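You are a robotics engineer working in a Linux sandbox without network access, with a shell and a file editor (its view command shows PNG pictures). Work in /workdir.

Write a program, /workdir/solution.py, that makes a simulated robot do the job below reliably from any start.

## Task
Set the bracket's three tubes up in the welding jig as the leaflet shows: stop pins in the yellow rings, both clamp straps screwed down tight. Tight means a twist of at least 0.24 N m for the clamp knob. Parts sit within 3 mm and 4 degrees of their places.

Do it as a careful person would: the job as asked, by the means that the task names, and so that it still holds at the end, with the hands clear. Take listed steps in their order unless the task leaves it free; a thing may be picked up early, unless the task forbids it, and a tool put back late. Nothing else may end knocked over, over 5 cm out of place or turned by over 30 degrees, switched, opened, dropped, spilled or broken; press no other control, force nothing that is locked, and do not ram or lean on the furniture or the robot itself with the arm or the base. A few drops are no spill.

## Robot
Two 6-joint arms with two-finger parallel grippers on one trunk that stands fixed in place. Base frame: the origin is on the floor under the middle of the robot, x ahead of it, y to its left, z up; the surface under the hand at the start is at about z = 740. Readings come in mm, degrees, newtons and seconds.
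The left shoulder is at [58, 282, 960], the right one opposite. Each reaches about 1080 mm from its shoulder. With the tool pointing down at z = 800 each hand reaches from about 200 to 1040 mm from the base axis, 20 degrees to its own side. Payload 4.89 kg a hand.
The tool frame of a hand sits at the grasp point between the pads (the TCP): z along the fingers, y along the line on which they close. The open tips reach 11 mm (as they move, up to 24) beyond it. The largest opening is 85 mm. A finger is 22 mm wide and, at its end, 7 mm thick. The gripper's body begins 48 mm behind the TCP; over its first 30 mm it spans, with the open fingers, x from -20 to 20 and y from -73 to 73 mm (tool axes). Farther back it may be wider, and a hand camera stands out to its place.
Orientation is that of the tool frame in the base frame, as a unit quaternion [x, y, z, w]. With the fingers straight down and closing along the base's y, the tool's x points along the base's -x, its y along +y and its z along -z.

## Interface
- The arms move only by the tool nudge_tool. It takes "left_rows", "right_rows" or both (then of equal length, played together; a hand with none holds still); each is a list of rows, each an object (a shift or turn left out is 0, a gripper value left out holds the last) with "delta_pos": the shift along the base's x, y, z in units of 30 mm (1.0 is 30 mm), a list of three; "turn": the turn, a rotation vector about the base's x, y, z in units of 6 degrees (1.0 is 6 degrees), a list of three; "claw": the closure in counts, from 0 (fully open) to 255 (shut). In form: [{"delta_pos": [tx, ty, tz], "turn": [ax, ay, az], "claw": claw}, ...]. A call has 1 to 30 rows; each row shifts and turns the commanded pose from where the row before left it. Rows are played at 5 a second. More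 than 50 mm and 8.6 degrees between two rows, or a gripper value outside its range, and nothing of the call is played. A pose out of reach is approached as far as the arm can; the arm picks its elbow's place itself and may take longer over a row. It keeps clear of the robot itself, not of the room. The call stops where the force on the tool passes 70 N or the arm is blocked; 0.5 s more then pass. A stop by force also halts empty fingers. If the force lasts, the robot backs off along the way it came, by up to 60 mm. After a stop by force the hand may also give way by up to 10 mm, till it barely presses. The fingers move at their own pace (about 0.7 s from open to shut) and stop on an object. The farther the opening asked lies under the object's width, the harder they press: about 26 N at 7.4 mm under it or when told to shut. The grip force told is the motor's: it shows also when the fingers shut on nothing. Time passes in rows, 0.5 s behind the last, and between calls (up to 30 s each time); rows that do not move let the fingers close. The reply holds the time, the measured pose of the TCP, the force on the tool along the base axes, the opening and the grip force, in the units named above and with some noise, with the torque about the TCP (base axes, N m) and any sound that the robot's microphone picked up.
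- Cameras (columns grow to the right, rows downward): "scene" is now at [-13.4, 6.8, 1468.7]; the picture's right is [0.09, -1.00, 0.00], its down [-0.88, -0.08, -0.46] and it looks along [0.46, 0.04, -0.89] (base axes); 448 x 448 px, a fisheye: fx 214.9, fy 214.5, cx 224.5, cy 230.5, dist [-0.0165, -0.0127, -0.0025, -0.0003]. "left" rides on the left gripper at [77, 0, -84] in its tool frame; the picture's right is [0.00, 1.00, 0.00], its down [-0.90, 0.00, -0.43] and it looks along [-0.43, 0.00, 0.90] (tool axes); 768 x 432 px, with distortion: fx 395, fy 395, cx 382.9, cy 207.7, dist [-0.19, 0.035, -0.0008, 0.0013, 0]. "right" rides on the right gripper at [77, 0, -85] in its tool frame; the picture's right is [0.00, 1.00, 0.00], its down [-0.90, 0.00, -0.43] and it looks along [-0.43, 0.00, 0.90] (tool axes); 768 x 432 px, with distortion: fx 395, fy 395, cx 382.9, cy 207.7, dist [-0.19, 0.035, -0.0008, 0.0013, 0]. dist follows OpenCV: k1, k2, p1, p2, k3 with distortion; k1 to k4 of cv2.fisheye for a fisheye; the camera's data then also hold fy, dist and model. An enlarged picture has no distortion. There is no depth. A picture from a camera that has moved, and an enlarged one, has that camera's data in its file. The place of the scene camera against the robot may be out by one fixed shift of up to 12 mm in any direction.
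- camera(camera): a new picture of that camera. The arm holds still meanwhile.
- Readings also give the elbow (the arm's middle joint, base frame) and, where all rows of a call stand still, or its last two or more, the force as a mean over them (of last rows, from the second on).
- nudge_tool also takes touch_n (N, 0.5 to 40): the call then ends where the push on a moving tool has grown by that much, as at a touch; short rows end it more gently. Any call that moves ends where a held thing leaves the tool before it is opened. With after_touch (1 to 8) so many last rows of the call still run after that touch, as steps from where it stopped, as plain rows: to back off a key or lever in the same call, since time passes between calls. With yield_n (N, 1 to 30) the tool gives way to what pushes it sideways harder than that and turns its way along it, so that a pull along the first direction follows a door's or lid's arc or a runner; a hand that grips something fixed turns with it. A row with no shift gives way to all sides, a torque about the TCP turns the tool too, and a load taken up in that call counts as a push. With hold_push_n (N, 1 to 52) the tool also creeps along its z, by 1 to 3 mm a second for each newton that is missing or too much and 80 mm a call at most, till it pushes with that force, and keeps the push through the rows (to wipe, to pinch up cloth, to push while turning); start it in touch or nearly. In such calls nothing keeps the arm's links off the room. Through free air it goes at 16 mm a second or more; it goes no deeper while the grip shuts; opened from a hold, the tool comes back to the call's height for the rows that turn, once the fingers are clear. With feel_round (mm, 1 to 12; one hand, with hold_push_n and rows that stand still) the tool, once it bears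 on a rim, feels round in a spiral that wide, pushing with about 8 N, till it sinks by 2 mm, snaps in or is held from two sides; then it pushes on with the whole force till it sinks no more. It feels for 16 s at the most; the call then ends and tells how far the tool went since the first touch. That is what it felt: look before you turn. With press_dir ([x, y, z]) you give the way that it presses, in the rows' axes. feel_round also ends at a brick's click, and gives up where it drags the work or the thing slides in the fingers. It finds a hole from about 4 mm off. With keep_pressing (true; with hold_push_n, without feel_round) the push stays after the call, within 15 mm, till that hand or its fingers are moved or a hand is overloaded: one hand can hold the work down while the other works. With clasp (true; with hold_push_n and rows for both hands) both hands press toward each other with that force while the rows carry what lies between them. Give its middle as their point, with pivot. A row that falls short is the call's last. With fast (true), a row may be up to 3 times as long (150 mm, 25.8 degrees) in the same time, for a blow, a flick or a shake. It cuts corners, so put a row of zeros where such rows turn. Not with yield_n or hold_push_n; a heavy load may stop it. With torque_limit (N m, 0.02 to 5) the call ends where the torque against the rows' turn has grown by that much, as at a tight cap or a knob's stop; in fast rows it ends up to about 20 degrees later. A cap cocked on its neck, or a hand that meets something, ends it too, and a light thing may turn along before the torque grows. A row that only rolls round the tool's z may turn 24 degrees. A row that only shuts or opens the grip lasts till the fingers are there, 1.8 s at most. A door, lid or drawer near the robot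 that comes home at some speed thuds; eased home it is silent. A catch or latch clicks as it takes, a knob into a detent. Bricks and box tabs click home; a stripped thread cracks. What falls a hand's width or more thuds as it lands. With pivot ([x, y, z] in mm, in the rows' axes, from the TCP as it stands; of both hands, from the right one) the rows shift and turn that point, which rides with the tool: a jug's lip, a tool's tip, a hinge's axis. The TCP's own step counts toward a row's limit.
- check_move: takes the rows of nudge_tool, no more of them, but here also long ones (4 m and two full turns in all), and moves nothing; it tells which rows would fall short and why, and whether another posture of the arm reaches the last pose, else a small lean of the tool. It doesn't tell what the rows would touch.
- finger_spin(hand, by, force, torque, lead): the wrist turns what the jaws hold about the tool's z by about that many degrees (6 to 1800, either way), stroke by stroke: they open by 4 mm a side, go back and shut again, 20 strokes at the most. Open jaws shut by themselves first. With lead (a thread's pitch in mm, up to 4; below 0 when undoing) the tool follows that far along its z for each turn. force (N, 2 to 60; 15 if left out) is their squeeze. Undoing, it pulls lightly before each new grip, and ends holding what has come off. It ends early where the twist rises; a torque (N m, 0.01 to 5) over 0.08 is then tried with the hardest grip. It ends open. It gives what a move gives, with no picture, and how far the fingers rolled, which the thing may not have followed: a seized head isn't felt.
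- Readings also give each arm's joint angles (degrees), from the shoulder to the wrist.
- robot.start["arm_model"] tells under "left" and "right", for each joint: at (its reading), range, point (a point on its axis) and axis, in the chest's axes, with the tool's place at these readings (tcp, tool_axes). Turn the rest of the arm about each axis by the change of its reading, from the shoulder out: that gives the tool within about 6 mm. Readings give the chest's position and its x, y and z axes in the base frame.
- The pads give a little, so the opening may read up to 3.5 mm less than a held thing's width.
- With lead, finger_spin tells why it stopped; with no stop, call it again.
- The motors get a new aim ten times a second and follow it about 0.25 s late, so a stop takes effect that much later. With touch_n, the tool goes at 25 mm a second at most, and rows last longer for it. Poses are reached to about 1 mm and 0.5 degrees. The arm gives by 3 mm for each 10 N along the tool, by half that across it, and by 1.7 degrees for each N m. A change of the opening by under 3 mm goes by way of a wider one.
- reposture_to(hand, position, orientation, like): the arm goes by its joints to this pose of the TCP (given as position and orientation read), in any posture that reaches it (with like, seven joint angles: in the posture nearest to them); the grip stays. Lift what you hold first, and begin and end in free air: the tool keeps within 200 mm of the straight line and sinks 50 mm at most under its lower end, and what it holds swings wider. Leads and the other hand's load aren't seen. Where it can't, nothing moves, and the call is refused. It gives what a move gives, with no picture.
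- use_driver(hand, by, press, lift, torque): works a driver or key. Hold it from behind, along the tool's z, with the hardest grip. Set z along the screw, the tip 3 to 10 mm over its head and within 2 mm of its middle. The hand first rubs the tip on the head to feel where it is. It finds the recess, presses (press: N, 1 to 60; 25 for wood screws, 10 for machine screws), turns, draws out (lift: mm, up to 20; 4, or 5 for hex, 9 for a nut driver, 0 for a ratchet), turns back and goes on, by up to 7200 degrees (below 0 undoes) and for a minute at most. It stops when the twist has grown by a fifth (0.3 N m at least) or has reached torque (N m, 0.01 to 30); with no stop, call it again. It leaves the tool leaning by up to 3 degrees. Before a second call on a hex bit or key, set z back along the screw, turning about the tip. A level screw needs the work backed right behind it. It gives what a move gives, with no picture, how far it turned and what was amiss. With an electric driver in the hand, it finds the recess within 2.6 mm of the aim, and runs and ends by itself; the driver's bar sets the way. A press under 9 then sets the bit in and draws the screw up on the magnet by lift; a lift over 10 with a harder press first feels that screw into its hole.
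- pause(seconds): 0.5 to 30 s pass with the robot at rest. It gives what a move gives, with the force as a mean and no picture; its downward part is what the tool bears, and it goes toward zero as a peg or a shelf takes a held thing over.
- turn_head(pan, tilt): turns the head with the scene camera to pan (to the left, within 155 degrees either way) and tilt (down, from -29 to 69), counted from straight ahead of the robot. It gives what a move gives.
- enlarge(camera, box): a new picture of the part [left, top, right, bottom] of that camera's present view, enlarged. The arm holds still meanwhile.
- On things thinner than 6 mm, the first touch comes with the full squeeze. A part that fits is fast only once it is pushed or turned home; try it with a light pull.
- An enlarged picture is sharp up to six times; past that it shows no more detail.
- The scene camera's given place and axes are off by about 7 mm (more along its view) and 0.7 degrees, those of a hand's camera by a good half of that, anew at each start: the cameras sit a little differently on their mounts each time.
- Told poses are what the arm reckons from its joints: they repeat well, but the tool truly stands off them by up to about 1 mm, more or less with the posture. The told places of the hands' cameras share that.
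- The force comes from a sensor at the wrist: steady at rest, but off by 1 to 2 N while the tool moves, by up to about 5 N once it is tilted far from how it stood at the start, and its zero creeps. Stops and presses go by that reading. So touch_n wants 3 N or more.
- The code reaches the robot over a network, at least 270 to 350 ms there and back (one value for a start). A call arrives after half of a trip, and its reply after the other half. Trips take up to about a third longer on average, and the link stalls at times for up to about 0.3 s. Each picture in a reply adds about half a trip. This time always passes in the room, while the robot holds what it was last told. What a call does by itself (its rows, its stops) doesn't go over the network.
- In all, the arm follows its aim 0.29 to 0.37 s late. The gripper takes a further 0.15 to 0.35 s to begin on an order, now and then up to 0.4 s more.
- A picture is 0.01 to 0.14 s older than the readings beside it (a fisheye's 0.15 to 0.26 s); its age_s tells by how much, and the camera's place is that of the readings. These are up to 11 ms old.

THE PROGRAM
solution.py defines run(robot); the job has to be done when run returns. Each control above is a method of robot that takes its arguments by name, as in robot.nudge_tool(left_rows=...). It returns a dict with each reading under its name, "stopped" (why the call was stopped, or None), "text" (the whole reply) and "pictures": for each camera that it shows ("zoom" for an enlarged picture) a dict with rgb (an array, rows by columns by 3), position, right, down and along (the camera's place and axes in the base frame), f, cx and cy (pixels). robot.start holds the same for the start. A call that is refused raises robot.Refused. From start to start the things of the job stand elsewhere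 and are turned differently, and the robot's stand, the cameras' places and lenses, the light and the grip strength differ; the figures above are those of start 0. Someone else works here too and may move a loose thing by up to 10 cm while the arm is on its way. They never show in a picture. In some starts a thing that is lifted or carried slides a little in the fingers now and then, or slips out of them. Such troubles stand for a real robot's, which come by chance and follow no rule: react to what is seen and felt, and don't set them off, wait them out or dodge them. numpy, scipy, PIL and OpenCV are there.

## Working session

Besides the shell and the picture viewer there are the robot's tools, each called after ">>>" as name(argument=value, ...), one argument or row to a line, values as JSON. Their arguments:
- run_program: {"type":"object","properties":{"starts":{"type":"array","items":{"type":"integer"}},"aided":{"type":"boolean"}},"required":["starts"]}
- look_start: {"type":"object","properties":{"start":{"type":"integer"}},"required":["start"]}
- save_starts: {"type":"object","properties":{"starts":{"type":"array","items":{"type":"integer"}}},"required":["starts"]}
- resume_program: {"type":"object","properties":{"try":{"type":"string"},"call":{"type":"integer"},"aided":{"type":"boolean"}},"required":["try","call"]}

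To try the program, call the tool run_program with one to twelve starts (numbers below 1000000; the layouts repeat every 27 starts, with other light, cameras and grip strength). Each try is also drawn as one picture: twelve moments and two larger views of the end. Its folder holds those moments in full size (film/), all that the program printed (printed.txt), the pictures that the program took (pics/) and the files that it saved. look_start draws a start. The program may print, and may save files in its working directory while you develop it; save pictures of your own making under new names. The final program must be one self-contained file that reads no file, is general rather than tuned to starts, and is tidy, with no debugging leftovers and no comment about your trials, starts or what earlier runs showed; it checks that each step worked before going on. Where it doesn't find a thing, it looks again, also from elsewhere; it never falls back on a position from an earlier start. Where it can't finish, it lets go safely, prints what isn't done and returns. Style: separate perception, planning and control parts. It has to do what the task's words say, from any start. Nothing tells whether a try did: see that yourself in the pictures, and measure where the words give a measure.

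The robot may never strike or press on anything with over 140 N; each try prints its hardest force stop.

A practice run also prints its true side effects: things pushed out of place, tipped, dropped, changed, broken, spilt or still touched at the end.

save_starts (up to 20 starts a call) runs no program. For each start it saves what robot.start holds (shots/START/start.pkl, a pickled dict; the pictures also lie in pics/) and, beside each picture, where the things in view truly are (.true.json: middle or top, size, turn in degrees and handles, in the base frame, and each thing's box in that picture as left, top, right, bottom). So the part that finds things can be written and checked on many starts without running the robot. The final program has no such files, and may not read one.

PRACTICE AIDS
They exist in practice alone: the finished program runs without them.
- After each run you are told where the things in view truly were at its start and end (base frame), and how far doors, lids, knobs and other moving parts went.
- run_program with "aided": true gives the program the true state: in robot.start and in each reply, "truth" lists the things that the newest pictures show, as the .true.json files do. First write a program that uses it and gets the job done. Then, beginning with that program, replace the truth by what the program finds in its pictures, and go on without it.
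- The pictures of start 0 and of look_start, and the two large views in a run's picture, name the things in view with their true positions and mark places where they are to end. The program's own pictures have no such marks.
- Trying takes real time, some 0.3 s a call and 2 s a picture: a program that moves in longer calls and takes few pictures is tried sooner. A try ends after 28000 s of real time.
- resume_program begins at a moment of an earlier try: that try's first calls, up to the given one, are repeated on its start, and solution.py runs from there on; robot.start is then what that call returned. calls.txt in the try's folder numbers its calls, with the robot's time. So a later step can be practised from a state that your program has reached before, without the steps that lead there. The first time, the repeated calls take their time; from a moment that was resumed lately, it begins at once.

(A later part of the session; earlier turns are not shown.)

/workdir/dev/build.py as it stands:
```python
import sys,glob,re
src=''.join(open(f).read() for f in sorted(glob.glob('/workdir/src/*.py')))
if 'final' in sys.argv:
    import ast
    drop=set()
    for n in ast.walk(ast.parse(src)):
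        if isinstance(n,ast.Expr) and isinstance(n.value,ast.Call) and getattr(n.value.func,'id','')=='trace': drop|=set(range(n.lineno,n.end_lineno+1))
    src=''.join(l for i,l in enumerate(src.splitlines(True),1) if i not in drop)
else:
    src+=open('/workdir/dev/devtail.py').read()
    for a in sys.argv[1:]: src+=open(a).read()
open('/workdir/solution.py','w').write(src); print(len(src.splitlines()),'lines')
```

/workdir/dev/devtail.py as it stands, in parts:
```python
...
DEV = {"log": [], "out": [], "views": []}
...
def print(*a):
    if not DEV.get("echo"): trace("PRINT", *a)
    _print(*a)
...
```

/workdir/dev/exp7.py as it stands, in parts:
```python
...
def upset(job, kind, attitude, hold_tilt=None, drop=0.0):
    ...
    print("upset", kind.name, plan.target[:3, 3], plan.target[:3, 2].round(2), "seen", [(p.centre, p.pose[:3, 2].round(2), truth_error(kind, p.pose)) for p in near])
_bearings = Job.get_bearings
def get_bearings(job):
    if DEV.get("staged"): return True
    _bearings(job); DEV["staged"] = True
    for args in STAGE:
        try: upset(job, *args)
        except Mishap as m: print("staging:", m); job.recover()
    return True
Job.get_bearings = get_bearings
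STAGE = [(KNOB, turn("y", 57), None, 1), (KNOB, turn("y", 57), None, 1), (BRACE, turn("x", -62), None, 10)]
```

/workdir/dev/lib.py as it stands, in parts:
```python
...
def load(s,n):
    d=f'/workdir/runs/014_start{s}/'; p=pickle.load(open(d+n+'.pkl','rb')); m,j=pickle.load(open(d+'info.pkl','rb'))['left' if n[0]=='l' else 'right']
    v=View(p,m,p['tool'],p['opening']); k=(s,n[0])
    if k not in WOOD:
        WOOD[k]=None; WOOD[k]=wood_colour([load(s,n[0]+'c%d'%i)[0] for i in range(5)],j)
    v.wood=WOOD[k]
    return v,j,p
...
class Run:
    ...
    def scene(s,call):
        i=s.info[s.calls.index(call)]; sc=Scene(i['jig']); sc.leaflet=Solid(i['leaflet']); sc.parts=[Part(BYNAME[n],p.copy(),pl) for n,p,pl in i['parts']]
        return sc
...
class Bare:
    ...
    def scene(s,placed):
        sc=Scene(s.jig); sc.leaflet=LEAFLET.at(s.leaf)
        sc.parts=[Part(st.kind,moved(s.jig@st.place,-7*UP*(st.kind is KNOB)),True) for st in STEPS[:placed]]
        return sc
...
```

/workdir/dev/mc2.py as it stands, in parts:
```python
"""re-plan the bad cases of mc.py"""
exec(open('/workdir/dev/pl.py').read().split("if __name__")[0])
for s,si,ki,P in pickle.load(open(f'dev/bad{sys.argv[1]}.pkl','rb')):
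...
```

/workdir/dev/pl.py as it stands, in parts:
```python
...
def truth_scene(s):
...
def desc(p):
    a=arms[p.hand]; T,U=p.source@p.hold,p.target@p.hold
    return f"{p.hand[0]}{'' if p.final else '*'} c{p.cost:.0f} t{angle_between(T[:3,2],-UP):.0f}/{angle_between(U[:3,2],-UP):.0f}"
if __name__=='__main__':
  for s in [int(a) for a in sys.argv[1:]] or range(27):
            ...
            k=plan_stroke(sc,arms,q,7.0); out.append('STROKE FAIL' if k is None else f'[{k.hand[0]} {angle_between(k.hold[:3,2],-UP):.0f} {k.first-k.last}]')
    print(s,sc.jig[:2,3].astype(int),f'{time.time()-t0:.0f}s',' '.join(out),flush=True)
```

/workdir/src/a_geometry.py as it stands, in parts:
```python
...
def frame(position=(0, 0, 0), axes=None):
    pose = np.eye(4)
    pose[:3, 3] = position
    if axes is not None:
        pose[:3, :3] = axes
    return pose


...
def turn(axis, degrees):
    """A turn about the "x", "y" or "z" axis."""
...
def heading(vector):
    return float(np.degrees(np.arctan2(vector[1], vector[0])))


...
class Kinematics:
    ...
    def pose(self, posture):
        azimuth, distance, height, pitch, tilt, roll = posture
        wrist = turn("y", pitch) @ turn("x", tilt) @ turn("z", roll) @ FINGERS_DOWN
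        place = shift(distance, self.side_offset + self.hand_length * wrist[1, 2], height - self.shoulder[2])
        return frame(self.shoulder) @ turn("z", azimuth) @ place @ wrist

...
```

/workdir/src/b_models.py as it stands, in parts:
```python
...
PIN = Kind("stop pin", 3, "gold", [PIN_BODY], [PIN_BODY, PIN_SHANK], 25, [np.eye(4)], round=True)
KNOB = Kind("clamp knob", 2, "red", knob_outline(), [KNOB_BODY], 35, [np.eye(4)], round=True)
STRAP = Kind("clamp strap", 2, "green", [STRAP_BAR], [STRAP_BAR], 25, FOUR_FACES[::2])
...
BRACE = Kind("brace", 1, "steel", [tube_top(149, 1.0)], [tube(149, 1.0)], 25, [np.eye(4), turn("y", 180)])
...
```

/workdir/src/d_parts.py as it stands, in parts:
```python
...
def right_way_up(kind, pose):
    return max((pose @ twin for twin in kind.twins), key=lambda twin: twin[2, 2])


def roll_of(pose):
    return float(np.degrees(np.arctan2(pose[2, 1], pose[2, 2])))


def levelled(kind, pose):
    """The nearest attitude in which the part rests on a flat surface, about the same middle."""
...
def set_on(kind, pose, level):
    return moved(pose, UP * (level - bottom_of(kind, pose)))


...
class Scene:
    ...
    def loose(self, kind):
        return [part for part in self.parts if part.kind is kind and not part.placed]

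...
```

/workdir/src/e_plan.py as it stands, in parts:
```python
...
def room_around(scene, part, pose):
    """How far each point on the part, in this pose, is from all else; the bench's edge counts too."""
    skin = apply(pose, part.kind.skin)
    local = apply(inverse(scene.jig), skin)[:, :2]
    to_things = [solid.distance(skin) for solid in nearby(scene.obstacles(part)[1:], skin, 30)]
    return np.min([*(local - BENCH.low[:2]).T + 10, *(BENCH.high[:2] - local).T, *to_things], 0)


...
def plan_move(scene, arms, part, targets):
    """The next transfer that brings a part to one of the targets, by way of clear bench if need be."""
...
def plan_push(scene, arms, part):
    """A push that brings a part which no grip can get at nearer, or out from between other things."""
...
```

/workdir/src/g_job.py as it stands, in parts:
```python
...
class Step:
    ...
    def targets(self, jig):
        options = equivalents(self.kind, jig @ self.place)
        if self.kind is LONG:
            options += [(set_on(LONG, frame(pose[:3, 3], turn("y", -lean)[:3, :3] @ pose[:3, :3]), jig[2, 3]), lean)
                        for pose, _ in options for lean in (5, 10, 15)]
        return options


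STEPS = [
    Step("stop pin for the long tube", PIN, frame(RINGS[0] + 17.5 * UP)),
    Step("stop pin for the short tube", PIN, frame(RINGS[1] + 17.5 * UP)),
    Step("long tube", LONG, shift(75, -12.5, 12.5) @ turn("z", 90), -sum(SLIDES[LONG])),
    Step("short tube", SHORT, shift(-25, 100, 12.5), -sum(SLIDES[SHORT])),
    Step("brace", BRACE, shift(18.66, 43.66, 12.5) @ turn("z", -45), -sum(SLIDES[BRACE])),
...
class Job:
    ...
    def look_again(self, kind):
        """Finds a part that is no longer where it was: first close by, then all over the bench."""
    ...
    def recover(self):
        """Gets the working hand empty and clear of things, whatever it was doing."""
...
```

```bash
cd /workdir && ls dev/*.py | tr '\n' ' ' && cat > dev/pl2.py <<'EOF'
"""plans for parts that lie upset at random places"""
src=open('/workdir/dev/pl.py').read(); exec(src[:src.index("if __name__")])
rng=np.random.default_rng(int(sys.argv[1])); N=int(sys.argv[2]); only=sys.argv[3:] 
for a in arms.values(): a.lowest_wrist=float(os.environ.get('LOW',876))
for n in range(N):
    s=int(rng.integers(27)); sc=truth_scene(s); i=int(rng.choice([int(x) for x in only] or [0,1,4,5,5,6,7,8,9])); st=STEPS[i]
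    for e in STEPS[:i]:
        q=next(q for q in sc.parts if q.kind is e.kind and not q.placed); q.pose=sc.jig@e.place; q.placed=True
    q=next((q for q in sc.parts if q.kind is st.kind and not q.placed),None)
    if q is None: continue
    k=st.kind; tilt={PIN:[90,90,90,180],KNOB:[57,90,180],BRACE:[90,-90],STRAP:[90]}[k]; t=rng.choice(tilt)
    for _ in range(100):
        P=set_on(k,frame(sc.jig[:3,3]+[rng.uniform(-190,130),rng.uniform(-400,400),0])@turn('z',rng.uniform(0,360))@turn('y' if k.round else 'x',t),740)
        if room_around(sc,q,P).min()>15: break
    q.pose=P; out=[]; t0=time.time()
    for it in range(4):
        p=plan_move(sc,arms,q,st.targets(sc.jig))
        if p is None: out.append('NONE push=%s'%(plan_push(sc,arms,q) is not None)); break
        out.append(desc(p))
        if p.final: break
        q.pose=set_on(k,levelled(k,p.target),740)
        if k is BRACE and abs(roll_of(right_way_up(k,p.target)))>20 or k is STRAP: q.pose=set_on(k,frame(p.target[:3,3])@turn('z',heading(p.target[:3,0])),740)
    else: out.append('LOOP')
    print(s,i,k.name,t,P[:2,3].astype(int),f'{time.time()-t0:.0f}s',' | '.join(out),flush=True)
EOF
export OMP_NUM_THREADS=1; (timeout 540 python dev/pl2.py 1 40 > dev/p2a.out 2>&1 &); timeout 540 python dev/pl2.py 2 40 > dev/p2b.out 2>&1; sleep 10; cat dev/p2a.out dev/p2b.out
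```

```text
dev/b1.py dev/ba.py dev/base.py dev/bias.py dev/bias2.py dev/build.py dev/callof.py dev/calls.py dev/check.py dev/col.py dev/d1.py dev/devtail.py dev/ed.py dev/exp1.py dev/exp2.py dev/exp3.py dev/exp4.py dev/exp5.py dev/exp6.py dev/exp7.py dev/exp_base.py dev/exp_help.py dev/fore.py dev/geo.py dev/grip.py dev/ih2.py dev/ih3.py dev/inhand.py dev/jigs.py dev/knob.py dev/lib.py dev/lint.py dev/mc.py dev/mc2.py dev/meas.py dev/models0.py dev/mont.py dev/moves.py dev/ov.py dev/p1.py dev/p2.py dev/peek.py dev/picks.py dev/pl.py dev/probe.py dev/q1.py dev/q2.py dev/q3.py dev/q4.py dev/q5.py dev/q6.py dev/reach.py dev/rel.py dev/replay.py dev/sheet.py dev/sits.py dev/sits2.py dev/sits3.py dev/slip.py dev/st.py dev/sum.py dev/t_edge.py dev/tile.py dev/tk.py dev/tri.py dev/truths.py 12 5 stop pin 180 [669 458] 10s l* c22 t55/35 | l c12 t50/40
25 8 clamp knob 90 [681 202] 0s l c10 t40/50
22 4 brace 90 [936 419] 0s l* c7 t0/55 | l c2 t0/0
21 4 brace -90 [670 255] 0s l* c7 t0/55 | l c3 t0/0
20 8 clamp knob 180 [896 289] 4s l* c22 t35/55 | l c9 t50/40
5 4 brace 90 [853 318] 0s l* c7 t0/55 | l c2 t0/0
12 1 stop pin 90 [880 470] 2s l* c11 t0/0 | l c10 t40/50
17 0 stop pin 90 [ 844 -257] 0s r c11 t30/60
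13 0 stop pin 90 [735 446] 0s l c11 t40/50
7 1 stop pin 90 [810 221] 0s r c12 t30/60
15 5 stop pin 90 [857 427] 1s l c12 t50/40
12 1 stop pin 180 [687 490] 10s l* c21 t45/45 | l c10 t40/50
21 5 stop pin 180 [628  -5] 10s r* c26 t55/35 | l c12 t50/40
17 8 clamp knob 57 [816 244] 0s l c4 t27/30
11 5 stop pin 180 [731  57] 7s l* c26 t55/35 | l c15 t30/60
20 9 clamp knob 90 [ 663 -221] 0s r c9 t40/50
3 5 stop pin 90 [816 289] 0s l c12 t50/40
21 0 stop pin 90 [647 370] 0s l c11 t40/50
14 7 clamp strap 90 [723 411] 1s l* c7 t0/55 | l c4 t0/0
18 5 stop pin 90 [ 637 -310] 1s r c12 t50/40
3 6 clamp strap 90 [767 365] 1s l* c7 t0/55 | l c6 t10/10
14 1 stop pin 180 [ 680 -255] 13s r* c22 t55/35 | r c11 t40/50
4 0 stop pin 180 [654 142] 6s l* c22 t45/45 | r c11 t40/50
16 0 stop pin 90 [633  43] 0s r c11 t40/50
4 1 stop pin 90 [643 321] 0s l c11 t40/50
10 9 clamp knob 180 [734 154] 6s l* c23 t35/55 | r c9 t40/50
17 1 stop pin 180 [ 639 -230] 5s r* c21 t55/35 | r c11 t40/50
7 7 clamp strap 90 [881 215] 1s l* c7 t0/55 | l c4 t0/0
26 1 stop pin 90 [764 407] 0s l c13 t30/60
22 6 clamp strap 90 [735 429] 0s l* c7 t0/55 | l c5 t10/10
18 6 clamp strap 90 [665 122] 1s l* c7 t0/55 | r c5 t10/10
22 4 brace 90 [840 329] 0s l* c7 t0/55 | l c2 t0/0
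8 5 stop pin 90 [813 413] 0s l c13 t40/50
2 8 clamp knob 90 [812 212] 0s l c9 t40/50
13 5 stop pin 90 [ 709 -334] 0s r c16 t40/50
10 0 stop pin 90 [ 636 -213] 0s r c12 t30/60
12 4 brace -90 [803 316] 1s l* c7 t0/55 | l c2 t0/0
22 1 stop pin 90 [816 424] 6s l* c11 t0/0 | l c10 t40/50
12 5 stop pin 180 [624 425] 15s l* c25 t55/35 | l c12 t50/40
12 1 stop pin 90 [932 455] 0s l c13 t30/60
6 5 stop pin 90 [844 363] 0s l c12 t50/40
23 1 stop pin 180 [855 318] 4s l* c23 t45/45 | l c11 t30/60
10 0 stop pin 90 [908 315] 1s l* c12 t0/0 | l c11 t40/50
7 1 stop pin 90 [ 671 -414] 0s r c11 t40/50
11 4 brace 90 [933 446] 0s l* c7 t0/55 | l c3 t10/10
21 6 clamp strap 90 [693 351] 1s l* c7 t0/55 | l c6 t10/10
22 1 stop pin 180 [ 673 -206] 8s r* c22 t55/35 | r c11 t40/50
6 7 clamp strap 90 [708 236] 1s l* c7 t0/55 | l c4 t0/0
22 9 clamp knob 57 [ 692 -332] 0s r c4 t27/30
6 8 clamp knob 57 [734 327] 0s l c4 t27/30
22 1 stop pin 90 [ 645 -101] 0s r c11 t40/50
14 0 stop pin 90 [966 385] 0s l c11 t40/50
12 4 brace -90 [778 462] 0s l* c7 t0/55 | l c2 t0/0
16 1 stop pin 90 [687 343] 0s l c11 t30/60
21 0 stop pin 90 [880 372] 2s l* c12 t0/0 | l c11 t40/50
16 5 stop pin 90 [939 288] 2s l* c14 t0/0 | l c13 t40/50
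10 1 stop pin 90 [ 685 -439] 0s r c10 t40/50
4 4 brace 90 [926 241] 0s l* c7 t0/55 | l c2 t0/0
4 6 clamp strap 90 [794 347] 1s l* c7 t0/55 | l c8 t20/20
24 1 stop pin 90 [ 689 -186] 1s r c11 t40/50
26 0 stop pin 90 [720 389] 0s l c11 t40/50
1 5 stop pin 90 [684 213] 0s l c13 t40/50
26 4 brace -90 [817 330] 0s l* c7 t0/55 | l c2 t0/0
0 5 stop pin 180 [ 885 -383] 8s r* c23 t55/35 | r c12 t50/40
8 5 stop pin 90 [687 225] 1s l c20 t30/60
19 5 stop pin 90 [679 337] 0s l c14 t40/50
21 5 stop pin 180 [730 307] 10s l* c23 t55/35 | l c12 t50/40
12 9 clamp knob 180 [822 439] 7s l* c25 t55/35 | l c9 t40/50
6 5 stop pin 90 [844 427] 4s l* c13 t0/0 | l c12 t50/40
15 1 stop pin 90 [719 309] 0s l c10 t40/50
11 8 clamp knob 57 [941 416] 0s l c5 t17/40
```

```bash
cd /workdir && python - <<'EOF'
import pickle,numpy as np
np.set_printoptions(suppress=True,precision=1,linewidth=220)
st,log=pickle.load(open('runs/042_start54008/log.pkl','rb'))
for i in [76,77,78,79,80,97,98,99,100,101]:
    n,kw,o=log[i]
    if 'right_position' not in o: continue
    rows=kw.get('right_rows',[])
    print(i+1,len(rows),{k:v for k,v in kw.items() if 'rows' not in k},o['right_position'],o['right_wrist_force'],o['right_gripper_width'],o['right_finger_force'],(o['stopped'] or '')[:60])
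    if o['stopped']:
        print(np.array([np.r_[np.array(r.get('delta_pos',[0,0,0]))*30,np.array(r.get('turn',[0,0,0]))*6] for r in rows[:10]])); print(o['text'][-300:])
EOF
grep -h "slipped" runs/0{29,30,35,36,39,40}*/printed.txt | sort | uniq -c; grep -c slipped runs/0{29,30,35,36,39,40}*/printed.txt | grep -v ':0'
```

```text
78 1 {} [823.5, -279.3, 787.1] [-0.4, 0.2, 0.0] 24.8 37.6 
79 4 {'touch_n': 15.0} [823.0, -280.2, 802.3] [-0.6, -0.6, -2.3] 24.8 38.0 
80 20 {} [844.9, -182.3, 880.8] [-0.1, -1.0, -0.3] 0.0 29.8 stopped in row 8 (right hand): the held thing left the tool;
[[-0.5 -0.9 25.5  0.   0.1 -0. ]
 [ 0.   0.  26.3  0.   0.   0. ]
 [ 0.   0.  26.3  0.   0.   0. ]
 [ 8.3 29.5  0.  -0.   0.1  3.3]
 [ 7.1 30.3  0.  -0.   0.   3.3]
 [ 5.9 31.   0.  -0.   0.   3.3]
 [ 4.7 31.7  0.  -0.   0.   3.3]
 [ 3.4 32.3  0.  -0.   0.   3.3]
 [ 2.1 32.9  0.   0.   0.   3.3]
 [ 0.8 33.4  0.   0.   0.   3.3]]
a turn about the tool's z of: [170.0, -170.0]
chest position: [-0.3, -1.0, 960.1]
chest axes: [[1.0, 0.0009, 0.0002], [-0.0009, 1.0, 0.0012], [-0.0002, -0.0012, 1.0]]
head pan, tilt: [-10.5, 57.2]
stopped in row 8 (right hand): the held thing left the tool; the commanded pose is now the measured one
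81 1 {} [844.3, -184.1, 880.8] [-0.4, 0.5, -0.3] 9.9 0.2 
99 1 {} [886.7, -276.7, 787.3] [-0.2, 0.7, -0.3] 24.8 37.6 
100 4 {'touch_n': 15.0} [886.4, -276.7, 802.0] [-0.2, -0.3, -2.8] 24.8 38.3 
101 20 {} [893.1, -197.5, 880.3] [-0.7, -0.3, -0.6] 0.0 30.5 stopped in row 8 (right hand): the held thing left the tool;
[[-0.3  0.  25.2  0.1 -0.   0. ]
 [ 0.   0.  26.5  0.   0.   0. ]
 [ 0.   0.  26.5  0.   0.   0. ]
 [ 3.9 31.4  0.  -0.   0.1  3.3]
 [ 2.7 31.9  0.  -0.   0.1  3.3]
 [ 1.5 32.3  0.  -0.   0.   3.3]
 [ 0.2 32.6  0.  -0.   0.   3.3]
 [-1.1 33.   0.  -0.   0.   3.3]
 [-2.4 33.2  0.  -0.   0.   3.3]
 [-3.7 33.4  0.  -0.   0.   3.3]]
a turn about the tool's z of: [170.0, -170.0]
chest position: [-0.2, -0.2, 960.0]
chest axes: [[1.0, 0.0008, 0.0001], [-0.0008, 1.0, 0.0004], [-0.0001, -0.0004, 1.0]]
head pan, tilt: [-10.5, 57.2]
stopped in row 8 (right hand): the held thing left the tool; the commanded pose is now the measured one
102 1 {} [892.5, -198.9, 880.5] [0.1, -0.1, -0.3] 9.9 0.1 
      3 Trouble: the brace slipped out of the fingers.
      1 Trouble: the clamp knob slipped out of the fingers.
      1 Trouble: the clamp strap slipped out of the fingers.
      3 Trouble: the short tube slipped out of the fingers.
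      6 Trouble: the stop pin slipped out of the fingers.
runs/030_start1007/printed.txt:2
runs/030_start1010/printed.txt:2
runs/035_start1016/printed.txt:1
runs/035_start1019/printed.txt:3
runs/036_start1024/printed.txt:1
runs/039_start54007/printed.txt:1
runs/039_start54008/printed.txt:1
runs/040_start54010/printed.txt:2
runs/040_start54013/printed.txt:1
```

```bash
cd /workdir && python - <<'EOF'
s=open('dev/exp7.py').read()
s=s[:s.index('_bearings = Job')]+'''_bearings = Job.get_bearings
def get_bearings(job):
    if DEV.get("staged"): return True
    _bearings(job); DEV["staged"] = True
    for roll, drop in ((-62, 3), (-63, 30), (-60, 55), (-63, 18), (-55, 40)):
        DEV["upset"] = []
        try: upset(job, BRACE, turn("x", roll), None, drop)
        except Mishap as m: print("staging:", m); job.recover()
        job.look_again(BRACE)
        if any(abs(p.pose[2, 1]) > 0.7 for p in job.scene.loose(BRACE)): print("on its side", job.scene.loose(BRACE)[0].pose[:3, 1]); break
    try: upset(job, PIN, turn("y", 90), None, 1); upset(job, PIN, turn("y", 90), None, 1); upset(job, PIN, turn("y", 90), None, 1)
    except Mishap as m: print("staging:", m); job.recover()
    return True
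Job.get_bearings = get_bearings
'''
open('dev/exp8.py','w').write(s)
EOF
python dev/build.py dev/exp8.py
```

```text
2224 lines
```

>>> run_program(
  starts=[35,39,42,48],
  aided=true,
)

```text
start 35: the program ran to its end; ended at 1492 s after 566 calls; force stops 0; side effects: none; picture: runs/043_start35/film.png
truly, at the start (base frame, mm): long leg tube middle [819.0, 319.0, 752.0], turned -166.0 degrees; short leg tube middle [1017.0, 505.0, 752.0], turned 160.0 degrees; mitred brace middle [759.0, 414.0, 752.0], turned -164.0 degrees; stop pin middle [829.0, -279.0, 764.0], turned -72.0 degrees; stop pin middle [807.0, -347.0, 764.0], turned -18.0 degrees; stop pin middle [892.0, -276.0, 764.0], turned 53.0 degrees; clamp strap middle [812.0, -124.0, 758.0], turned -3.0 degrees; clamp strap middle [808.0, -195.0, 758.0], turned 0.0 degrees; clamp knob middle [714.0, -169.0, 752.0], turned -114.0 degrees; clamp knob middle [837.0, -72.0, 752.0], turned -101.0 degrees
truly, at the end (base frame, mm): long leg tube middle [938.0, 87.0, 768.0], turned 90.0 degrees; short leg tube middle [838.0, 199.0, 768.0], turned 0.0 degrees; mitred brace middle [749.0, 598.0, 752.0], turned -167.0 degrees; stop pin middle [702.0, -291.0, 752.0], turned 88.0 degrees; clamp strap middle [812.0, -124.0, 758.0], turned -3.0 degrees; clamp strap middle [808.0, -195.0, 758.0], turned 0.0 degrees; clamp knob middle [714.0, -169.0, 752.0], turned -114.0 degrees; clamp knob middle [837.0, -72.0, 752.0], turned -101.0 degrees
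cannot upset brace
upset brace [692.9 579.3 786. ] [ 0.2 -0.9  0.5] seen [(array([689.9, 592.7, 752.6]), array([0., 0., 1.]), 'TRUE-this [-0.9 -0.7 -0.1] yaw 0 tilt 0')]
upset brace [692.9 579.3 811.2] [ 0.2 -0.8  0.5] seen [(array([689.7, 616.5, 752.6]), array([ 0.3, -0.9,  0. ]), 'TRUE-this [ 0.3 -0.5 -0.1] yaw 1 tilt 90')]
on its side [0. 0. 1.]
upset stop pin [ 693.6 -290.7  753.6] [-1.  0.  0.] seen [(array([ 695. , -290.9,  752.5]), array([-1.,  0., -0.]), 'TRUE-this [-0.   0.2 -0. ] yaw 0 tilt 90')]
upset stop pin [ 693.6 -230.7  753.6] [-1.  -0.1  0. ] seen [(array([ 695.3, -291.1,  752.6]), array([-1.,  0.,  0.]), 'TRUE-this [-0.3  0.2 -0.1] yaw 0 tilt 90'), (array([ 694.5, -236.5,  752.5]), array([-1. , -0.1, -0. ]), 'TRUE-this [-0.5  0.7 -0.5] yaw 0 tilt 90')]
upset stop pin [ 693.7 -350.7  753.6] [ 1.  -0.2  0. ] seen [(array([ 695.1, -290.8,  752.6]), array([-1. ,  0.1, -0. ]), 'TRUE-this [-0.1  0.1 -0.1] yaw 0 tilt 90'), (array([ 693.9, -348.5,  752.6]), array([ 1. , -0.2, -0. ]), 'TRUE-this [-0.1  0.  -0.1] yaw 0 tilt 90')]
Not done: brace, stop pin for the brace, strap on the long tube, strap on the short tube, knob on the long tube's strap, knob on the short tube's strap.

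start 39: the program ran to its end; ended at 1511 s after 565 calls; force stops 0; side effects: none; picture: runs/043_start39/film.png
truly, at the start (base frame, mm): long leg tube middle [753.0, 330.0, 752.0], turned 4.0 degrees; short leg tube middle [764.0, 515.0, 752.0], turned -36.0 degrees; mitred brace middle [810.0, 383.0, 752.0], turned 2.0 degrees; stop pin middle [679.0, -269.0, 764.0], turned -142.0 degrees; stop pin middle [836.0, -94.0, 752.0], turned -176.0 degrees; stop pin middle [706.0, -348.0, 764.0], turned 139.0 degrees; clamp strap middle [758.0, -135.0, 758.0], turned 0.0 degrees; clamp strap middle [753.0, -196.0, 758.0], turned 5.0 degrees; clamp knob middle [793.0, -278.0, 752.0], turned -166.0 degrees; clamp knob middle [655.0, -88.0, 752.0], turned 48.0 degrees
truly, at the end (base frame, mm): long leg tube middle [888.0, 87.0, 768.0], turned -90.0 degrees; short leg tube middle [788.0, 199.0, 768.0], turned 0.0 degrees; mitred brace middle [700.0, 600.0, 752.0], turned 8.0 degrees; stop pin middle [950.0, -381.0, 752.0], turned -103.0 degrees; stop pin middle [913.0, 24.0, 766.0], turned 71.0 degrees; clamp strap middle [758.0, -135.0, 758.0], turned 0.0 degrees; clamp strap middle [753.0, -196.0, 758.0], turned 5.0 degrees; clamp knob middle [793.0, -278.0, 752.0], turned -166.0 degrees; clamp knob middle [655.0, -88.0, 752.0], turned 48.0 degrees
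cannot upset brace
upset brace [943.8 459.2 786.2] [-0.   0.9  0.5] seen [(array([947.1, 433.3, 752.8]), array([ 0., -0.,  1.]), 'TRUE-this [-0.1 -0.3 -0.3] yaw 0 tilt 0')]
staging: the brace slipped out of the fingers
on its side [-0. -0.  1.]
upset stop pin [ 943.2 -380.8  753.8] [-1.   0.2  0. ] seen [(array([ 944.1, -379.5,  752.8]), array([-1. ,  0.2, -0. ]), 'TRUE-this [-0.9  0.1 -0.3] yaw 0 tilt 90')]
upset stop pin [643.5  99.5 753.8] [-0.8 -0.6  0. ] seen [(array([645.1,  97.1, 752.8]), array([-0.8, -0.6,  0. ]), 'TRUE-this [-0.8  0.8 -0.8] yaw 0 tilt 90')]
upset stop pin [ 703.2 -290.6  753.8] [-1.  0.  0.] seen [(array([ 704. , -291.6,  752.7]), array([-1., -0., -0.]), 'TRUE-this [-1.  -0.4 -0.2] yaw 0 tilt 90')]
Trouble: the brace slipped out of the fingers.
Not done: brace, stop pin for the brace, strap on the long tube, strap on the short tube, knob on the long tube's strap, knob on the short tube's strap.

start 42: the program ran to its end; ended at 1692 s after 628 calls; force stops 0; side effects: none; picture: runs/043_start42/film.png
truly, at the start (base frame, mm): long leg tube middle [872.0, 281.0, 752.0], turned 7.0 degrees; short leg tube middle [782.0, 479.0, 752.0], turned 12.0 degrees; mitred brace middle [771.0, 360.0, 752.0], turned -13.0 degrees; stop pin middle [806.0, -133.0, 764.0], turned 176.0 degrees; stop pin middle [879.0, -342.0, 764.0], turned 154.0 degrees; stop pin middle [901.0, -173.0, 764.0], turned 73.0 degrees; clamp strap middle [803.0, -177.0, 758.0], turned 4.0 degrees; clamp strap middle [741.0, -252.0, 753.0], turned -26.0 degrees; clamp knob middle [1048.0, -316.0, 752.0], turned -124.0 degrees; clamp knob middle [821.0, -394.0, 752.0], turned 99.0 degrees
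truly, at the end (base frame, mm): long leg tube middle [938.0, 37.0, 768.0], turned -90.0 degrees; short leg tube middle [838.0, 150.0, 768.0], turned -1.0 degrees; mitred brace middle [881.0, 94.0, 768.0], turned -44.0 degrees; stop pin middle [813.0, 175.0, 766.0], turned 170.0 degrees; stop pin middle [863.0, 75.0, 766.0], turned 72.0 degrees; stop pin middle [963.0, -26.0, 766.0], turned 98.0 degrees; clamp strap middle [901.0, -58.0, 785.0], turned 0.0 degrees; clamp strap middle [779.0, 112.0, 785.0], turned -90.0 degrees; clamp knob middle [778.0, 112.0, 801.0], turned -135.0 degrees; clamp knob middle [900.0, -57.0, 801.0], turned 89.0 degrees
cannot upset brace
staging: the brace slipped out of the fingers
upset brace [693.7 258.7 811.3] [-0.3  0.8  0.5] seen [(array([692.6, 222.4, 752.7]), array([ 0., -0.,  1.]), 'TRUE-this [ 1.4  0.6 -0.2] yaw -0 tilt 0')]
upset brace [723.8 348.6 774.1] [-0.6  0.7  0.5] seen [(array([729.6, 339.5, 752.7]), array([0., 0., 1.]), 'TRUE-this [ 0.4  0.5 -0.2] yaw 0 tilt 0')]
upset brace [873.8 348.3 796.6] [-0.3  0.8  0.6] seen [(array([881.6, 338. , 752.7]), array([-0., -0.,  1.]), 'TRUE-this [ 0.4  1.  -0.2] yaw 0 tilt 0')]
upset stop pin [ 722.5 -431.4  753.7] [ 0.9 -0.4  0. ] seen [(array([ 722.9, -430.2,  752.7]), array([ 0.9, -0.4,  0. ]), 'TRUE-this [-0.4  1.4 -0.2] yaw 0 tilt 90')]
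staging: the stop pin slipped out of the fingers
The knob on the long tube's strap is tight at 0.55 N m.
The knob on the short tube's strap is tight at 0.43 N m.
The bracket is set up and both knobs are tight.

start 48: the program ran to its end; ended at 151 s after 49 calls; force stops 0; side effects: none; picture: runs/043_start48/film.png
truly, at the start (base frame, mm): long leg tube middle [745.0, 224.0, 752.0], turned -176.0 degrees; short leg tube middle [981.0, 417.0, 752.0], turned -21.0 degrees; mitred brace middle [744.0, 328.0, 752.0], turned -17.0 degrees; stop pin middle [983.0, -280.0, 764.0], turned -85.0 degrees; stop pin middle [771.0, -183.0, 764.0], turned 149.0 degrees; stop pin middle [844.0, -229.0, 764.0], turned 123.0 degrees; clamp strap middle [754.0, -238.0, 758.0], turned -9.0 degrees; clamp strap middle [693.0, -308.0, 753.0], turned -25.0 degrees; clamp knob middle [1038.0, -277.0, 752.0], turned 140.0 degrees; clamp knob middle [757.0, -382.0, 752.0], turned -115.0 degrees
truly, at the end (base frame, mm): long leg tube middle [745.0, 224.0, 752.0], turned -176.0 degrees; short leg tube middle [981.0, 417.0, 752.0], turned -21.0 degrees; mitred brace middle [725.0, 378.0, 752.0], turned -17.0 degrees; stop pin middle [983.0, -280.0, 764.0], turned -85.0 degrees; stop pin middle [771.0, -183.0, 764.0], turned 149.0 degrees; stop pin middle [844.0, -229.0, 764.0], turned 123.0 degrees; clamp strap middle [754.0, -238.0, 758.0], turned -9.0 degrees; clamp strap middle [693.0, -308.0, 753.0], turned -25.0 degrees; clamp knob middle [1038.0, -277.0, 752.0], turned 140.0 degrees; clamp knob middle [757.0, -382.0, 752.0], turned -115.0 degrees; jig leaflet middle [1109.0, 92.0, 873.0], turned -88.0 degrees
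cannot upset brace
staging: the fingers met something on their way to the brace
Traceback (most recent call last):
  File "solution.py", line 2176, in run
    DEV["job"].run()
    ~~~~~~~~~~~~~~^^
  File "solution.py", line 2123, in run
    if self.attempt(self.get_bearings) and self.carry_out([step for step in STEPS if step.kind is not KNOB]):
       ~~~~~~~~~~~~^^^^^^^^^^^^^^^^^^^
  File "solution.py", line 2106, in attempt
    if action(*arguments):
       ~~~~~~^^^^^^^^^^^^
  File "solution.py", line 2217, in get_bearings
    try: upset(job, BRACE, turn("x", roll), None, drop)
         ~~~~~^^^^^^^^^^^^^^^^^^^^^^^^^^^^^^^^^^^^^^^^^
  File "solution.py", line 2203, in upset
    job.travel(tool @ shift(0, 0, -APPROACH), plan.opening); close_in(arm, kind, tool); scene.parts.remove(part)
                                                                                        ~~~~~~~~~~~~~~~~~~^^^^^^
ValueError: list.remove(x): x not in list
```

```bash
cd /workdir && for s in 35 39; do echo ==== $s; awk '/== brace/{f=1} f' runs/043_start$s/trace.txt | cut -c1-200 | head -50; done
```

```text
==== 35
[275] == brace 748.6
[281] pick brace [690.1 616.4 752.6] 0 left False 6.7 tilt 0 corr [ 0.4 -0.2  0. ] 0.98 TRUE-this [-0.4 -0.2 -0.1] yaw 0 tilt 90
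[284] close True 0.95 [24.  79.2 23.9 79.3] [ 0.3  0.  -0.7]
[293] == brace 794.9
[299] pick brace [776.9 597.2 752.6] 0 left False 6.7 tilt 0 corr [-0.4 -0.2  0.1] 0.98 TRUE-this [ 0.6 -0.  -0.2] yaw -0 tilt 90
[303] close True 0.97 [23.9 79.5 24.  79.3] [ 0.2  0.  -0.3]
[312] == brace 841.8
[318] pick brace [790.5 348.9 752.6] 0 left False 6.8 tilt 0 corr [-1.  -0.4  0.2] 0.97 TRUE-this [ 1.5  0.5 -0.3] yaw -0 tilt 90
[322] close True 0.93 [24.  79.1 23.9 79.3] [-0.4 -0.  -0.2]
[331] == brace 889.3
[337] pick brace [778.8 537.4 752.6] 0 left False 6.6 tilt 0 corr [-0.  -0.3  0.2] 0.98 TRUE-this [ 0.3 -0.1 -0.3] yaw 0 tilt 90
[340] close True 0.97 [24.  79.7 23.9 79.8] [-0.4 -0.2 -0.3]
[349] == brace 935.2
[355] pick brace [819.2 348.9 752.6] 0 left False 6.7 tilt 0 corr [ 0.1 -0.1  0. ] 0.94 TRUE-this [-0.3  0.2 -0.1] yaw -0 tilt 90
[358] close True 0.95 [24.  79.6 23.9 79.7] [-1.2 -0.5 -0.2]
[367] == brace 981.4
[373] pick brace [849.4 319.5 752.6] 0 left False 6.8 tilt 0 corr [ 0.2 -0.3  0.1] 0.96 TRUE-this [ 0.4 -0.2 -0.1] yaw 0 tilt 90
[376] close True 0.95 [24.  79.3 23.9 79.5] [-1.2 -0.4 -0.2]
[385] == brace 1027.3
[391] pick brace [748.  537.6 752.6] 0 left False 6.8 tilt 0 corr [-0.3 -0.2  0.1] 0.98 TRUE-this [ 0.3 -0.4 -0.2] yaw -0 tilt 90
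[393] close True 0.95 [24.  79.2 23.9 79.3] [ 0.2 -0.  -0.3]
[402] == brace 1072.1
[408] pick brace [758.7 439.  752.6] 0 left False 6.7 tilt 0 corr [-0.4 -0.3  0.2] 0.98 TRUE-this [-0.3  0.4 -0.2] yaw -0 tilt 90
[411] close True 0.86 [23.9 79.2 24.  79.1] [ 0.3 -0.1 -0.2]
[420] == brace 1118.1
[426] pick brace [808.  568.2 752.6] 0 left False 6.7 tilt 0 corr [ 0.2 -0.3  0.1] 0.99 TRUE-this [-0.2  0.1 -0.2] yaw -0 tilt 90
[430] close True 0.94 [24.  79.3 23.9 79.4] [-0.1  0.  -0.2]
[439] == brace 1165.7
[445] pick brace [848.8 438.6 752.6] 0 left False 6.7 tilt 0 corr [-0.2 -0.2  0. ] 0.94 TRUE-this [ 0.5 -0.3 -0.1] yaw -0 tilt 90
[448] close True 0.94 [24.  79.4 23.9 79.5] [-1.1 -0.5 -0.2]
[457] == brace 1211.7
[463] pick brace [779.1 567.9 752.6] 0 left False 6.7 tilt 0 corr [-0.2  0.   0.1] 0.98 TRUE-this [ 0.1  0.1 -0.2] yaw 0 tilt 90
[466] close True 0.97 [24.  79.  23.9 79.2] [ 0.1 -0.2 -0.3]
[475] == brace 1257.5
[481] pick brace [818.5 348.4 752.6] 0 left False 7.0 tilt 0 corr [-0.4 -0.3  0.1] 0.96 TRUE-this [ 0.9 -0.  -0.2] yaw -0 tilt 90
[484] close True 0.95 [24.  81.9 23.9 81.9] [-0.7 -0.1 -0.1]
[493] == brace 1302.8
[499] pick brace [749.5 537.4 752.6] 0 left False 6.9 tilt 0 corr [ 0.1 -0.2  0.2] 0.99 TRUE-this [-0.6 -0.2 -0.3] yaw 0 tilt 90
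[502] close True 0.97 [24.  82.3 23.9 82.4] [ 0.1 -0.  -0.5]
[511] == brace 1349.3
[517] pick brace [748.6 567.2 752.6] 0 left False 6.7 tilt 0 corr [-0.1 -0.1  0.1] 0.99 TRUE-this [ 0.5 -0.1 -0.2] yaw 0 tilt 90
[520] close True 0.96 [24.  79.8 23.9 79.9] [ 0.1 -0.  -0.4]
[529] == brace 1395.0
[535] pick brace [789.1 348.5 752.6] 0 left False 6.9 tilt 0 corr [-0.1  0.2  0.1] 0.97 TRUE-this [ 0.   0.3 -0.2] yaw 0 tilt 90
[538] close True 0.95 [24.  81.8 23.9 81.9] [-0.8 -0.5 -0.1]
[547] == brace 1440.5
[553] pick brace [749.5 565.3 752.6] 0 left False 6.9 tilt 0 corr [-0.2 -0.3  0.1] 1.0 TRUE-this [-0.3  0.  -0.2] yaw 0 tilt 90
[556] close True 0.92 [23.9 81.7 24.  81.5] [ 0.2  0.1 -0.3]
[566] PRINT Not done: brace, stop pin for the brace, strap on the long tube, strap on the short tube, knob on the long tube's strap, knob on the short tube's strap.
==== 39
[273] == brace 751.0
[279] pick brace [951.  416.4 752.8] 0 left False 6.7 tilt 0 corr [-0.6 -0.1  0.3] 0.96 TRUE-this [-0.4  0.7 -0.6] yaw 0 tilt 90
[283] close True 0.96 [23.9 80.9 24.  81. ] [-1.  0.  0.]
[292] == brace 800.3
[298] pick brace [859.3 321.3 752.8] 0 left False 6.7 tilt 0 corr [-0.8 -0.2  0.2] 0.96 TRUE-this [ 0.5  0.9 -0.5] yaw 1 tilt 90
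[301] close True 0.96 [23.9 81.3 24.  81.4] [-0.8  0.  -0.1]
[310] == brace 848.0
[316] pick brace [791.  540.7 752.8] 0 left False 6.7 tilt 0 corr [ 0.2  0.1 -0.2] 0.98 TRUE-this [-1.3  0.2 -0. ] yaw 0 tilt 90
[320] close True 0.97 [23.9 81.3 24.  81.4] [ 0.3 -0.  -0.6]
[329] == brace 897.5
[335] pick brace [689.4 569.6 752.8] 0 left False 6.8 tilt 0 corr [ 0.1  0.2 -0. ] 0.98 TRUE-this [-0.5  0.1 -0.3] yaw 1 tilt 90
[338] close True 0.91 [24.  81.1 23.9 80.9] [ 0.1  0.2 -0.6]
[347] == brace 944.5
[353] pick brace [700.5 601.  752.8] 0 left False 6.8 tilt 0 corr [ 0.1 -0.   0. ] 0.98 TRUE-this [-0.6  0.1 -0.3] yaw -0 tilt 90
[356] close True 0.97 [23.9 81.  24.  81.1] [ 0.3  0.  -0.5]
[365] == brace 991.1
[371] pick brace [719.6 568.6 752.8] 0 left False 7.0 tilt 0 corr [0.3 0.3 0.2] 0.99 TRUE-this [-0.8  0.1 -0.4] yaw -0 tilt 90
[374] close True 0.92 [24.  78.5 23.9 78.4] [-0.1  0.3 -0.7]
[383] == brace 1038.0
[389] pick brace [730.4 601.3 752.8] 0 left False 6.8 tilt 0 corr [ 0.1 -0.3 -0.2] 0.99 TRUE-this [-1.5  0.  -0.1] yaw 0 tilt 90
[393] close True 0.96 [23.9 80.6 24.  80.8] [ 0.3  0.3 -0.5]
[402] == brace 1086.4
[408] pick brace [688.8 538.6 752.8] 0 left False 6.8 tilt 0 corr [0.1 0.3 0.3] 0.99 TRUE-this [-0.9  0.2 -0.5] yaw 0 tilt 90
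[411] close True 0.96 [24.  81.1 23.9 80.9] [ 0.2  0.1 -0.7]
[420] == brace 1133.5
[426] pick brace [689.9 567.6 752.8] 0 left False 7.0 tilt 0 corr [0.1 0.  0.1] 1.0 TRUE-this [-1.   0.3 -0.3] yaw 0 tilt 90
[430] close True 0.97 [24.  83.4 24.1 83.4] [ 0.2  0.4 -0.5]
[439] == brace 1181.9
[445] pick brace [700.6 600.7 752.8] 0 left False 7.0 tilt 0 corr [-0.2 -0.1 -0.2] 1.0 TRUE-this [-0.4  0.5 -0.1] yaw -0 tilt 90
[448] close True 0.95 [24.1 83.  24.  83.1] [ 0.4  0.2 -0.3]
[457] == brace 1229.3
[463] pick brace [689.6 539.1 752.8] 0 left False 7.0 tilt 0 corr [0.3 0.  0.1] 1.0 TRUE-this [-0.8 -0.1 -0.4] yaw 0 tilt 90
[465] close True 0.97 [24.  83.2 24.1 83.1] [ 0.1  0.3 -0.6]
[474] == brace 1274.9
[480] pick brace [700.9 601.6 752.8] 0 left False 7.0 tilt 0 corr [-0.1 -0.1 -0.1] 0.99 TRUE-this [-0.8  0.6 -0.1] yaw 0 tilt 90
[483] close True 0.97 [23.9 78.3 24.  78.4] [ 0.5  0.1 -0.4]
[492] == brace 1322.6
[498] pick brace [719.4 568.8 752.8] 0 left False 7.3 tilt 10 corr [-0.2 -0.5 -0. ] 1.0 TRUE-this [-0.2  0.7 -0.2] yaw 1 tilt 90
[500] close True 0.99 [24.  73.9 23.9 73.6] [ 0.4  0.8 -0.7]
[509] == brace 1368.9
[515] pick brace [761.7 510.6 752.8] 0 left False 6.7 tilt 0 corr [ 0.5 -0.1 -0.1] 0.97 TRUE-this [-1.2  0.5 -0.2] yaw -0 tilt 90
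[518] close True 0.95 [23.9 81.2 24.  81.3] [ 0.2  0.  -0.5]
[521] STOP stopped in row 7 (left hand): the held thing left the tool; the commanded pose is now the measured one
[521] PRINT Trouble: the brace slipped out of the fingers.
[524] == brace 1402.9
[534] pick brace [761.4 510.7 752.8] 0 left False 6.9 tilt 0 corr [ 0.2  0.1 -0.1] 0.98 TRUE-this [-0.5  0.2 -0.1] yaw -0 tilt 90
[538] close True 0.97 [24.1 83.8 24.  83.7] [ 0.2  0.1 -0.6]
[547] == brace 1460.6
[553] pick brace [748.8 569.3 752.8] 0 left False 7.0 tilt 0 corr [ 0.1 -0.1  0.2] 1.0 TRUE-this [-0.8 -0.2 -0.5] yaw 0 tilt 90
[555] close True 0.96 [24.  83.4 24.1 83.4] [ 0.3  0.3 -0.7]
```

```bash
cd /workdir && python - <<'EOF'
import pickle,numpy as np
from scipy.spatial.transform import Rotation
np.set_printoptions(suppress=True,precision=2,linewidth=220)
st,log=pickle.load(open('runs/043_start35/log.pkl','rb'))
for i in range(281,314):
    n,kw,o=log[i]
    tr=[(t['centre'],t['yaw'],t['tilt'],t['foot_top_z']) for t in o.get('truth') or [] if 'brace' in t['name']] if n=='camera' else ''
    if 'left_position' not in o: print(i+1,n,tr); continue
    R=Rotation.from_quat(o['left_orientation']).as_matrix()
    print(i+1,len(kw.get('left_rows',[])),{k:v for k,v in kw.items() if 'rows' not in k},o['left_position'],'z',R[:,2],'y',R[:,1],o['left_wrist_force'],o['left_gripper_width'],(o['stopped'] or '')[:60])
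EOF
grep -h "upset brace" runs/02[2-4]*/printed.txt; grep -h "pick brace" runs/0*/trace.txt | grep "tilt 90" | wc -l;  grep "pick brace" runs/0[0-3]*/trace.txt | grep "tilt 90" | cut -c1-200
```

```text
282 2 {} [690.8, 615.6, 846.4] z [-0.  0. -1.] y [-0.33  0.94  0.  ] [-0.5, 0.5, 0.0] 39.1 
283 18 {'touch_n': 4.0} [690.5, 615.8, 776.4] z [-0.  0. -1.] y [-0.33  0.94  0.  ] [-0.1, -0.2, 0.6] 39.1 
284 camera [([690.0, 616.0, 752.0], -160.0, 90, [740.0, 765.0])]
285 1 {} [690.4, 615.8, 776.0] z [-0.  0. -1.] y [-0.33  0.94  0.  ] [-0.4, 0.6, 0.4] 25.2 
286 4 {'touch_n': 15.0} [690.6, 615.6, 791.9] z [-0.  0. -1.] y [-0.33  0.94  0.  ] [-0.4, 0.0, -1.7] 25.2 
287 22 {} [786.6, 567.8, 863.3] z [-0.28  0.77 -0.57] y [-0.18  0.54  0.82] [-0.2, -2.6, -3.4] 25.2 
288 30 {'touch_n': 5.0} [786.9, 567.8, 773.8] z [-0.28  0.77 -0.57] y [-0.18  0.54  0.82] [0.0, -2.3, -3.3] 25.2 
289 13 {'touch_n': 5.0} [787.2, 568.0, 770.9] z [-0.28  0.78 -0.57] y [-0.18  0.54  0.82] [-0.1, -1.9, -1.6] 25.2 stopped in row 6 (left hand): the force on the tool changed 
290 2 {} [787.1, 568.1, 774.2] z [-0.27  0.78 -0.57] y [-0.17  0.54  0.82] [-0.1, -2.2, -3.7] 25.2 
291 1 {} [787.2, 568.2, 774.6] z [-0.27  0.78 -0.57] y [-0.17  0.54  0.82] [0.0, -2.1, -1.7] 34.3 
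292 7 {'touch_n': 10.0} [794.0, 548.8, 788.8] z [-0.27  0.78 -0.57] y [-0.17  0.54  0.82] [0.4, -2.2, -2.3] 34.3 
293 2 {} [802.3, 525.6, 806.0] z [-0.28  0.77 -0.57] y [-0.17  0.55  0.82] [0.2, -2.3, -1.9] 34.3 
294 17 {} [809.3, 596.6, 857.2] z [-0.2   0.14 -0.97] y [-0.86  0.46  0.24] [-0.2, 0.1, -0.5] 85.3 
295 camera [([777.0, 597.0, 752.0], -161.0, 90, [740.0, 765.0])]
296 21 {} [814.4, 603.3, 854.5] z [-0.17 -0.24 -0.96] y [ 0.52  0.81 -0.29] [-0.1, 1.1, 0.4] 85.3 
297 camera [([777.0, 597.0, 752.0], -161.0, 90, [740.0, 765.0])]
298 14 {} [776.8, 597.6, 845.6] z [ 0. -0. -1.] y [-0.31  0.95 -0.  ] [-0.1, 0.3, 0.0] 39.1 
299 camera [([777.0, 597.0, 752.0], -161.0, 90, [740.0, 765.0])]
300 2 {} [776.8, 596.6, 846.9] z [-0.  0. -1.] y [-0.32  0.95  0.  ] [-0.3, 0.8, 0.3] 39.1 
301 2 {} [776.8, 596.9, 846.0] z [-0. -0. -1.] y [-0.33  0.94 -0.  ] [-0.2, 0.4, 0.3] 39.1 
302 18 {'touch_n': 4.0} [776.7, 597.2, 775.9] z [-0. -0. -1.] y [-0.33  0.94 -0.  ] [-0.2, 0.2, 0.6] 39.1 
303 camera [([777.0, 597.0, 752.0], -161.0, 90, [740.0, 765.0])]
304 1 {} [776.8, 597.2, 775.9] z [-0. -0. -1.] y [-0.33  0.94 -0.  ] [-0.2, 0.4, 0.4] 25.2 
305 4 {'touch_n': 15.0} [776.6, 597.1, 791.3] z [ 0. -0. -1.] y [-0.34  0.94 -0.  ] [0.1, 0.5, -1.7] 25.2 
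306 15 {} [779.5, 380.7, 863.3] z [ 0.27 -0.78 -0.57] y [-0.19  0.54 -0.82] [0.0, 1.0, 1.9] 25.2 
307 30 {'touch_n': 5.0} [779.6, 380.9, 773.7] z [ 0.27 -0.78 -0.57] y [-0.19  0.54 -0.82] [0.8, 1.0, 1.9] 24.8 
308 13 {'touch_n': 5.0} [779.9, 380.7, 770.8] z [ 0.27 -0.78 -0.57] y [-0.19  0.54 -0.82] [1.0, 1.1, 4.1] 24.8 stopped in row 5 (left hand): the force on the tool changed 
309 2 {} [779.9, 380.7, 774.9] z [ 0.27 -0.78 -0.57] y [-0.19  0.54 -0.82] [0.6, 1.4, 1.5] 24.8 
310 1 {} [779.9, 380.8, 775.0] z [ 0.27 -0.78 -0.57] y [-0.19  0.53 -0.82] [0.3, 1.1, 2.8] 33.7 
311 7 {'touch_n': 10.0} [773.5, 400.0, 789.2] z [ 0.27 -0.78 -0.57] y [-0.19  0.53 -0.82] [0.3, 0.4, 3.4] 33.7 
312 2 {} [765.6, 423.3, 806.2] z [ 0.26 -0.79 -0.56] y [-0.2   0.52 -0.83] [0.4, 0.8, 3.2] 33.7 
313 18 {} [827.6, 370.8, 855.2] z [-0.18 -0.24 -0.96] y [ 0.51  0.81 -0.29] [-0.2, 1.3, 0.7] 85.3 
314 camera [([791.0, 349.0, 752.0], -161.0, 90, [740.0, 765.0])]
upset brace [ 643.2 -120.   765.8] [-0.9  0.   0.5] seen [(array([ 652.6, -117.1,  752.3]), array([-0., -0.,  1.]), 'TRUE-this [-1.6  0.1  0.2] yaw -0 tilt 0')]
cannot upset brace
33
runs/026_start61/trace.txt:[210] pick brace [704.  235.9 751.9] 0 left False 6.9 tilt 0 corr [-0.9  1.2  0. ] 0.93 TRUE-this [-0.1 -1.2  0.5] yaw 0 tilt 90
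```

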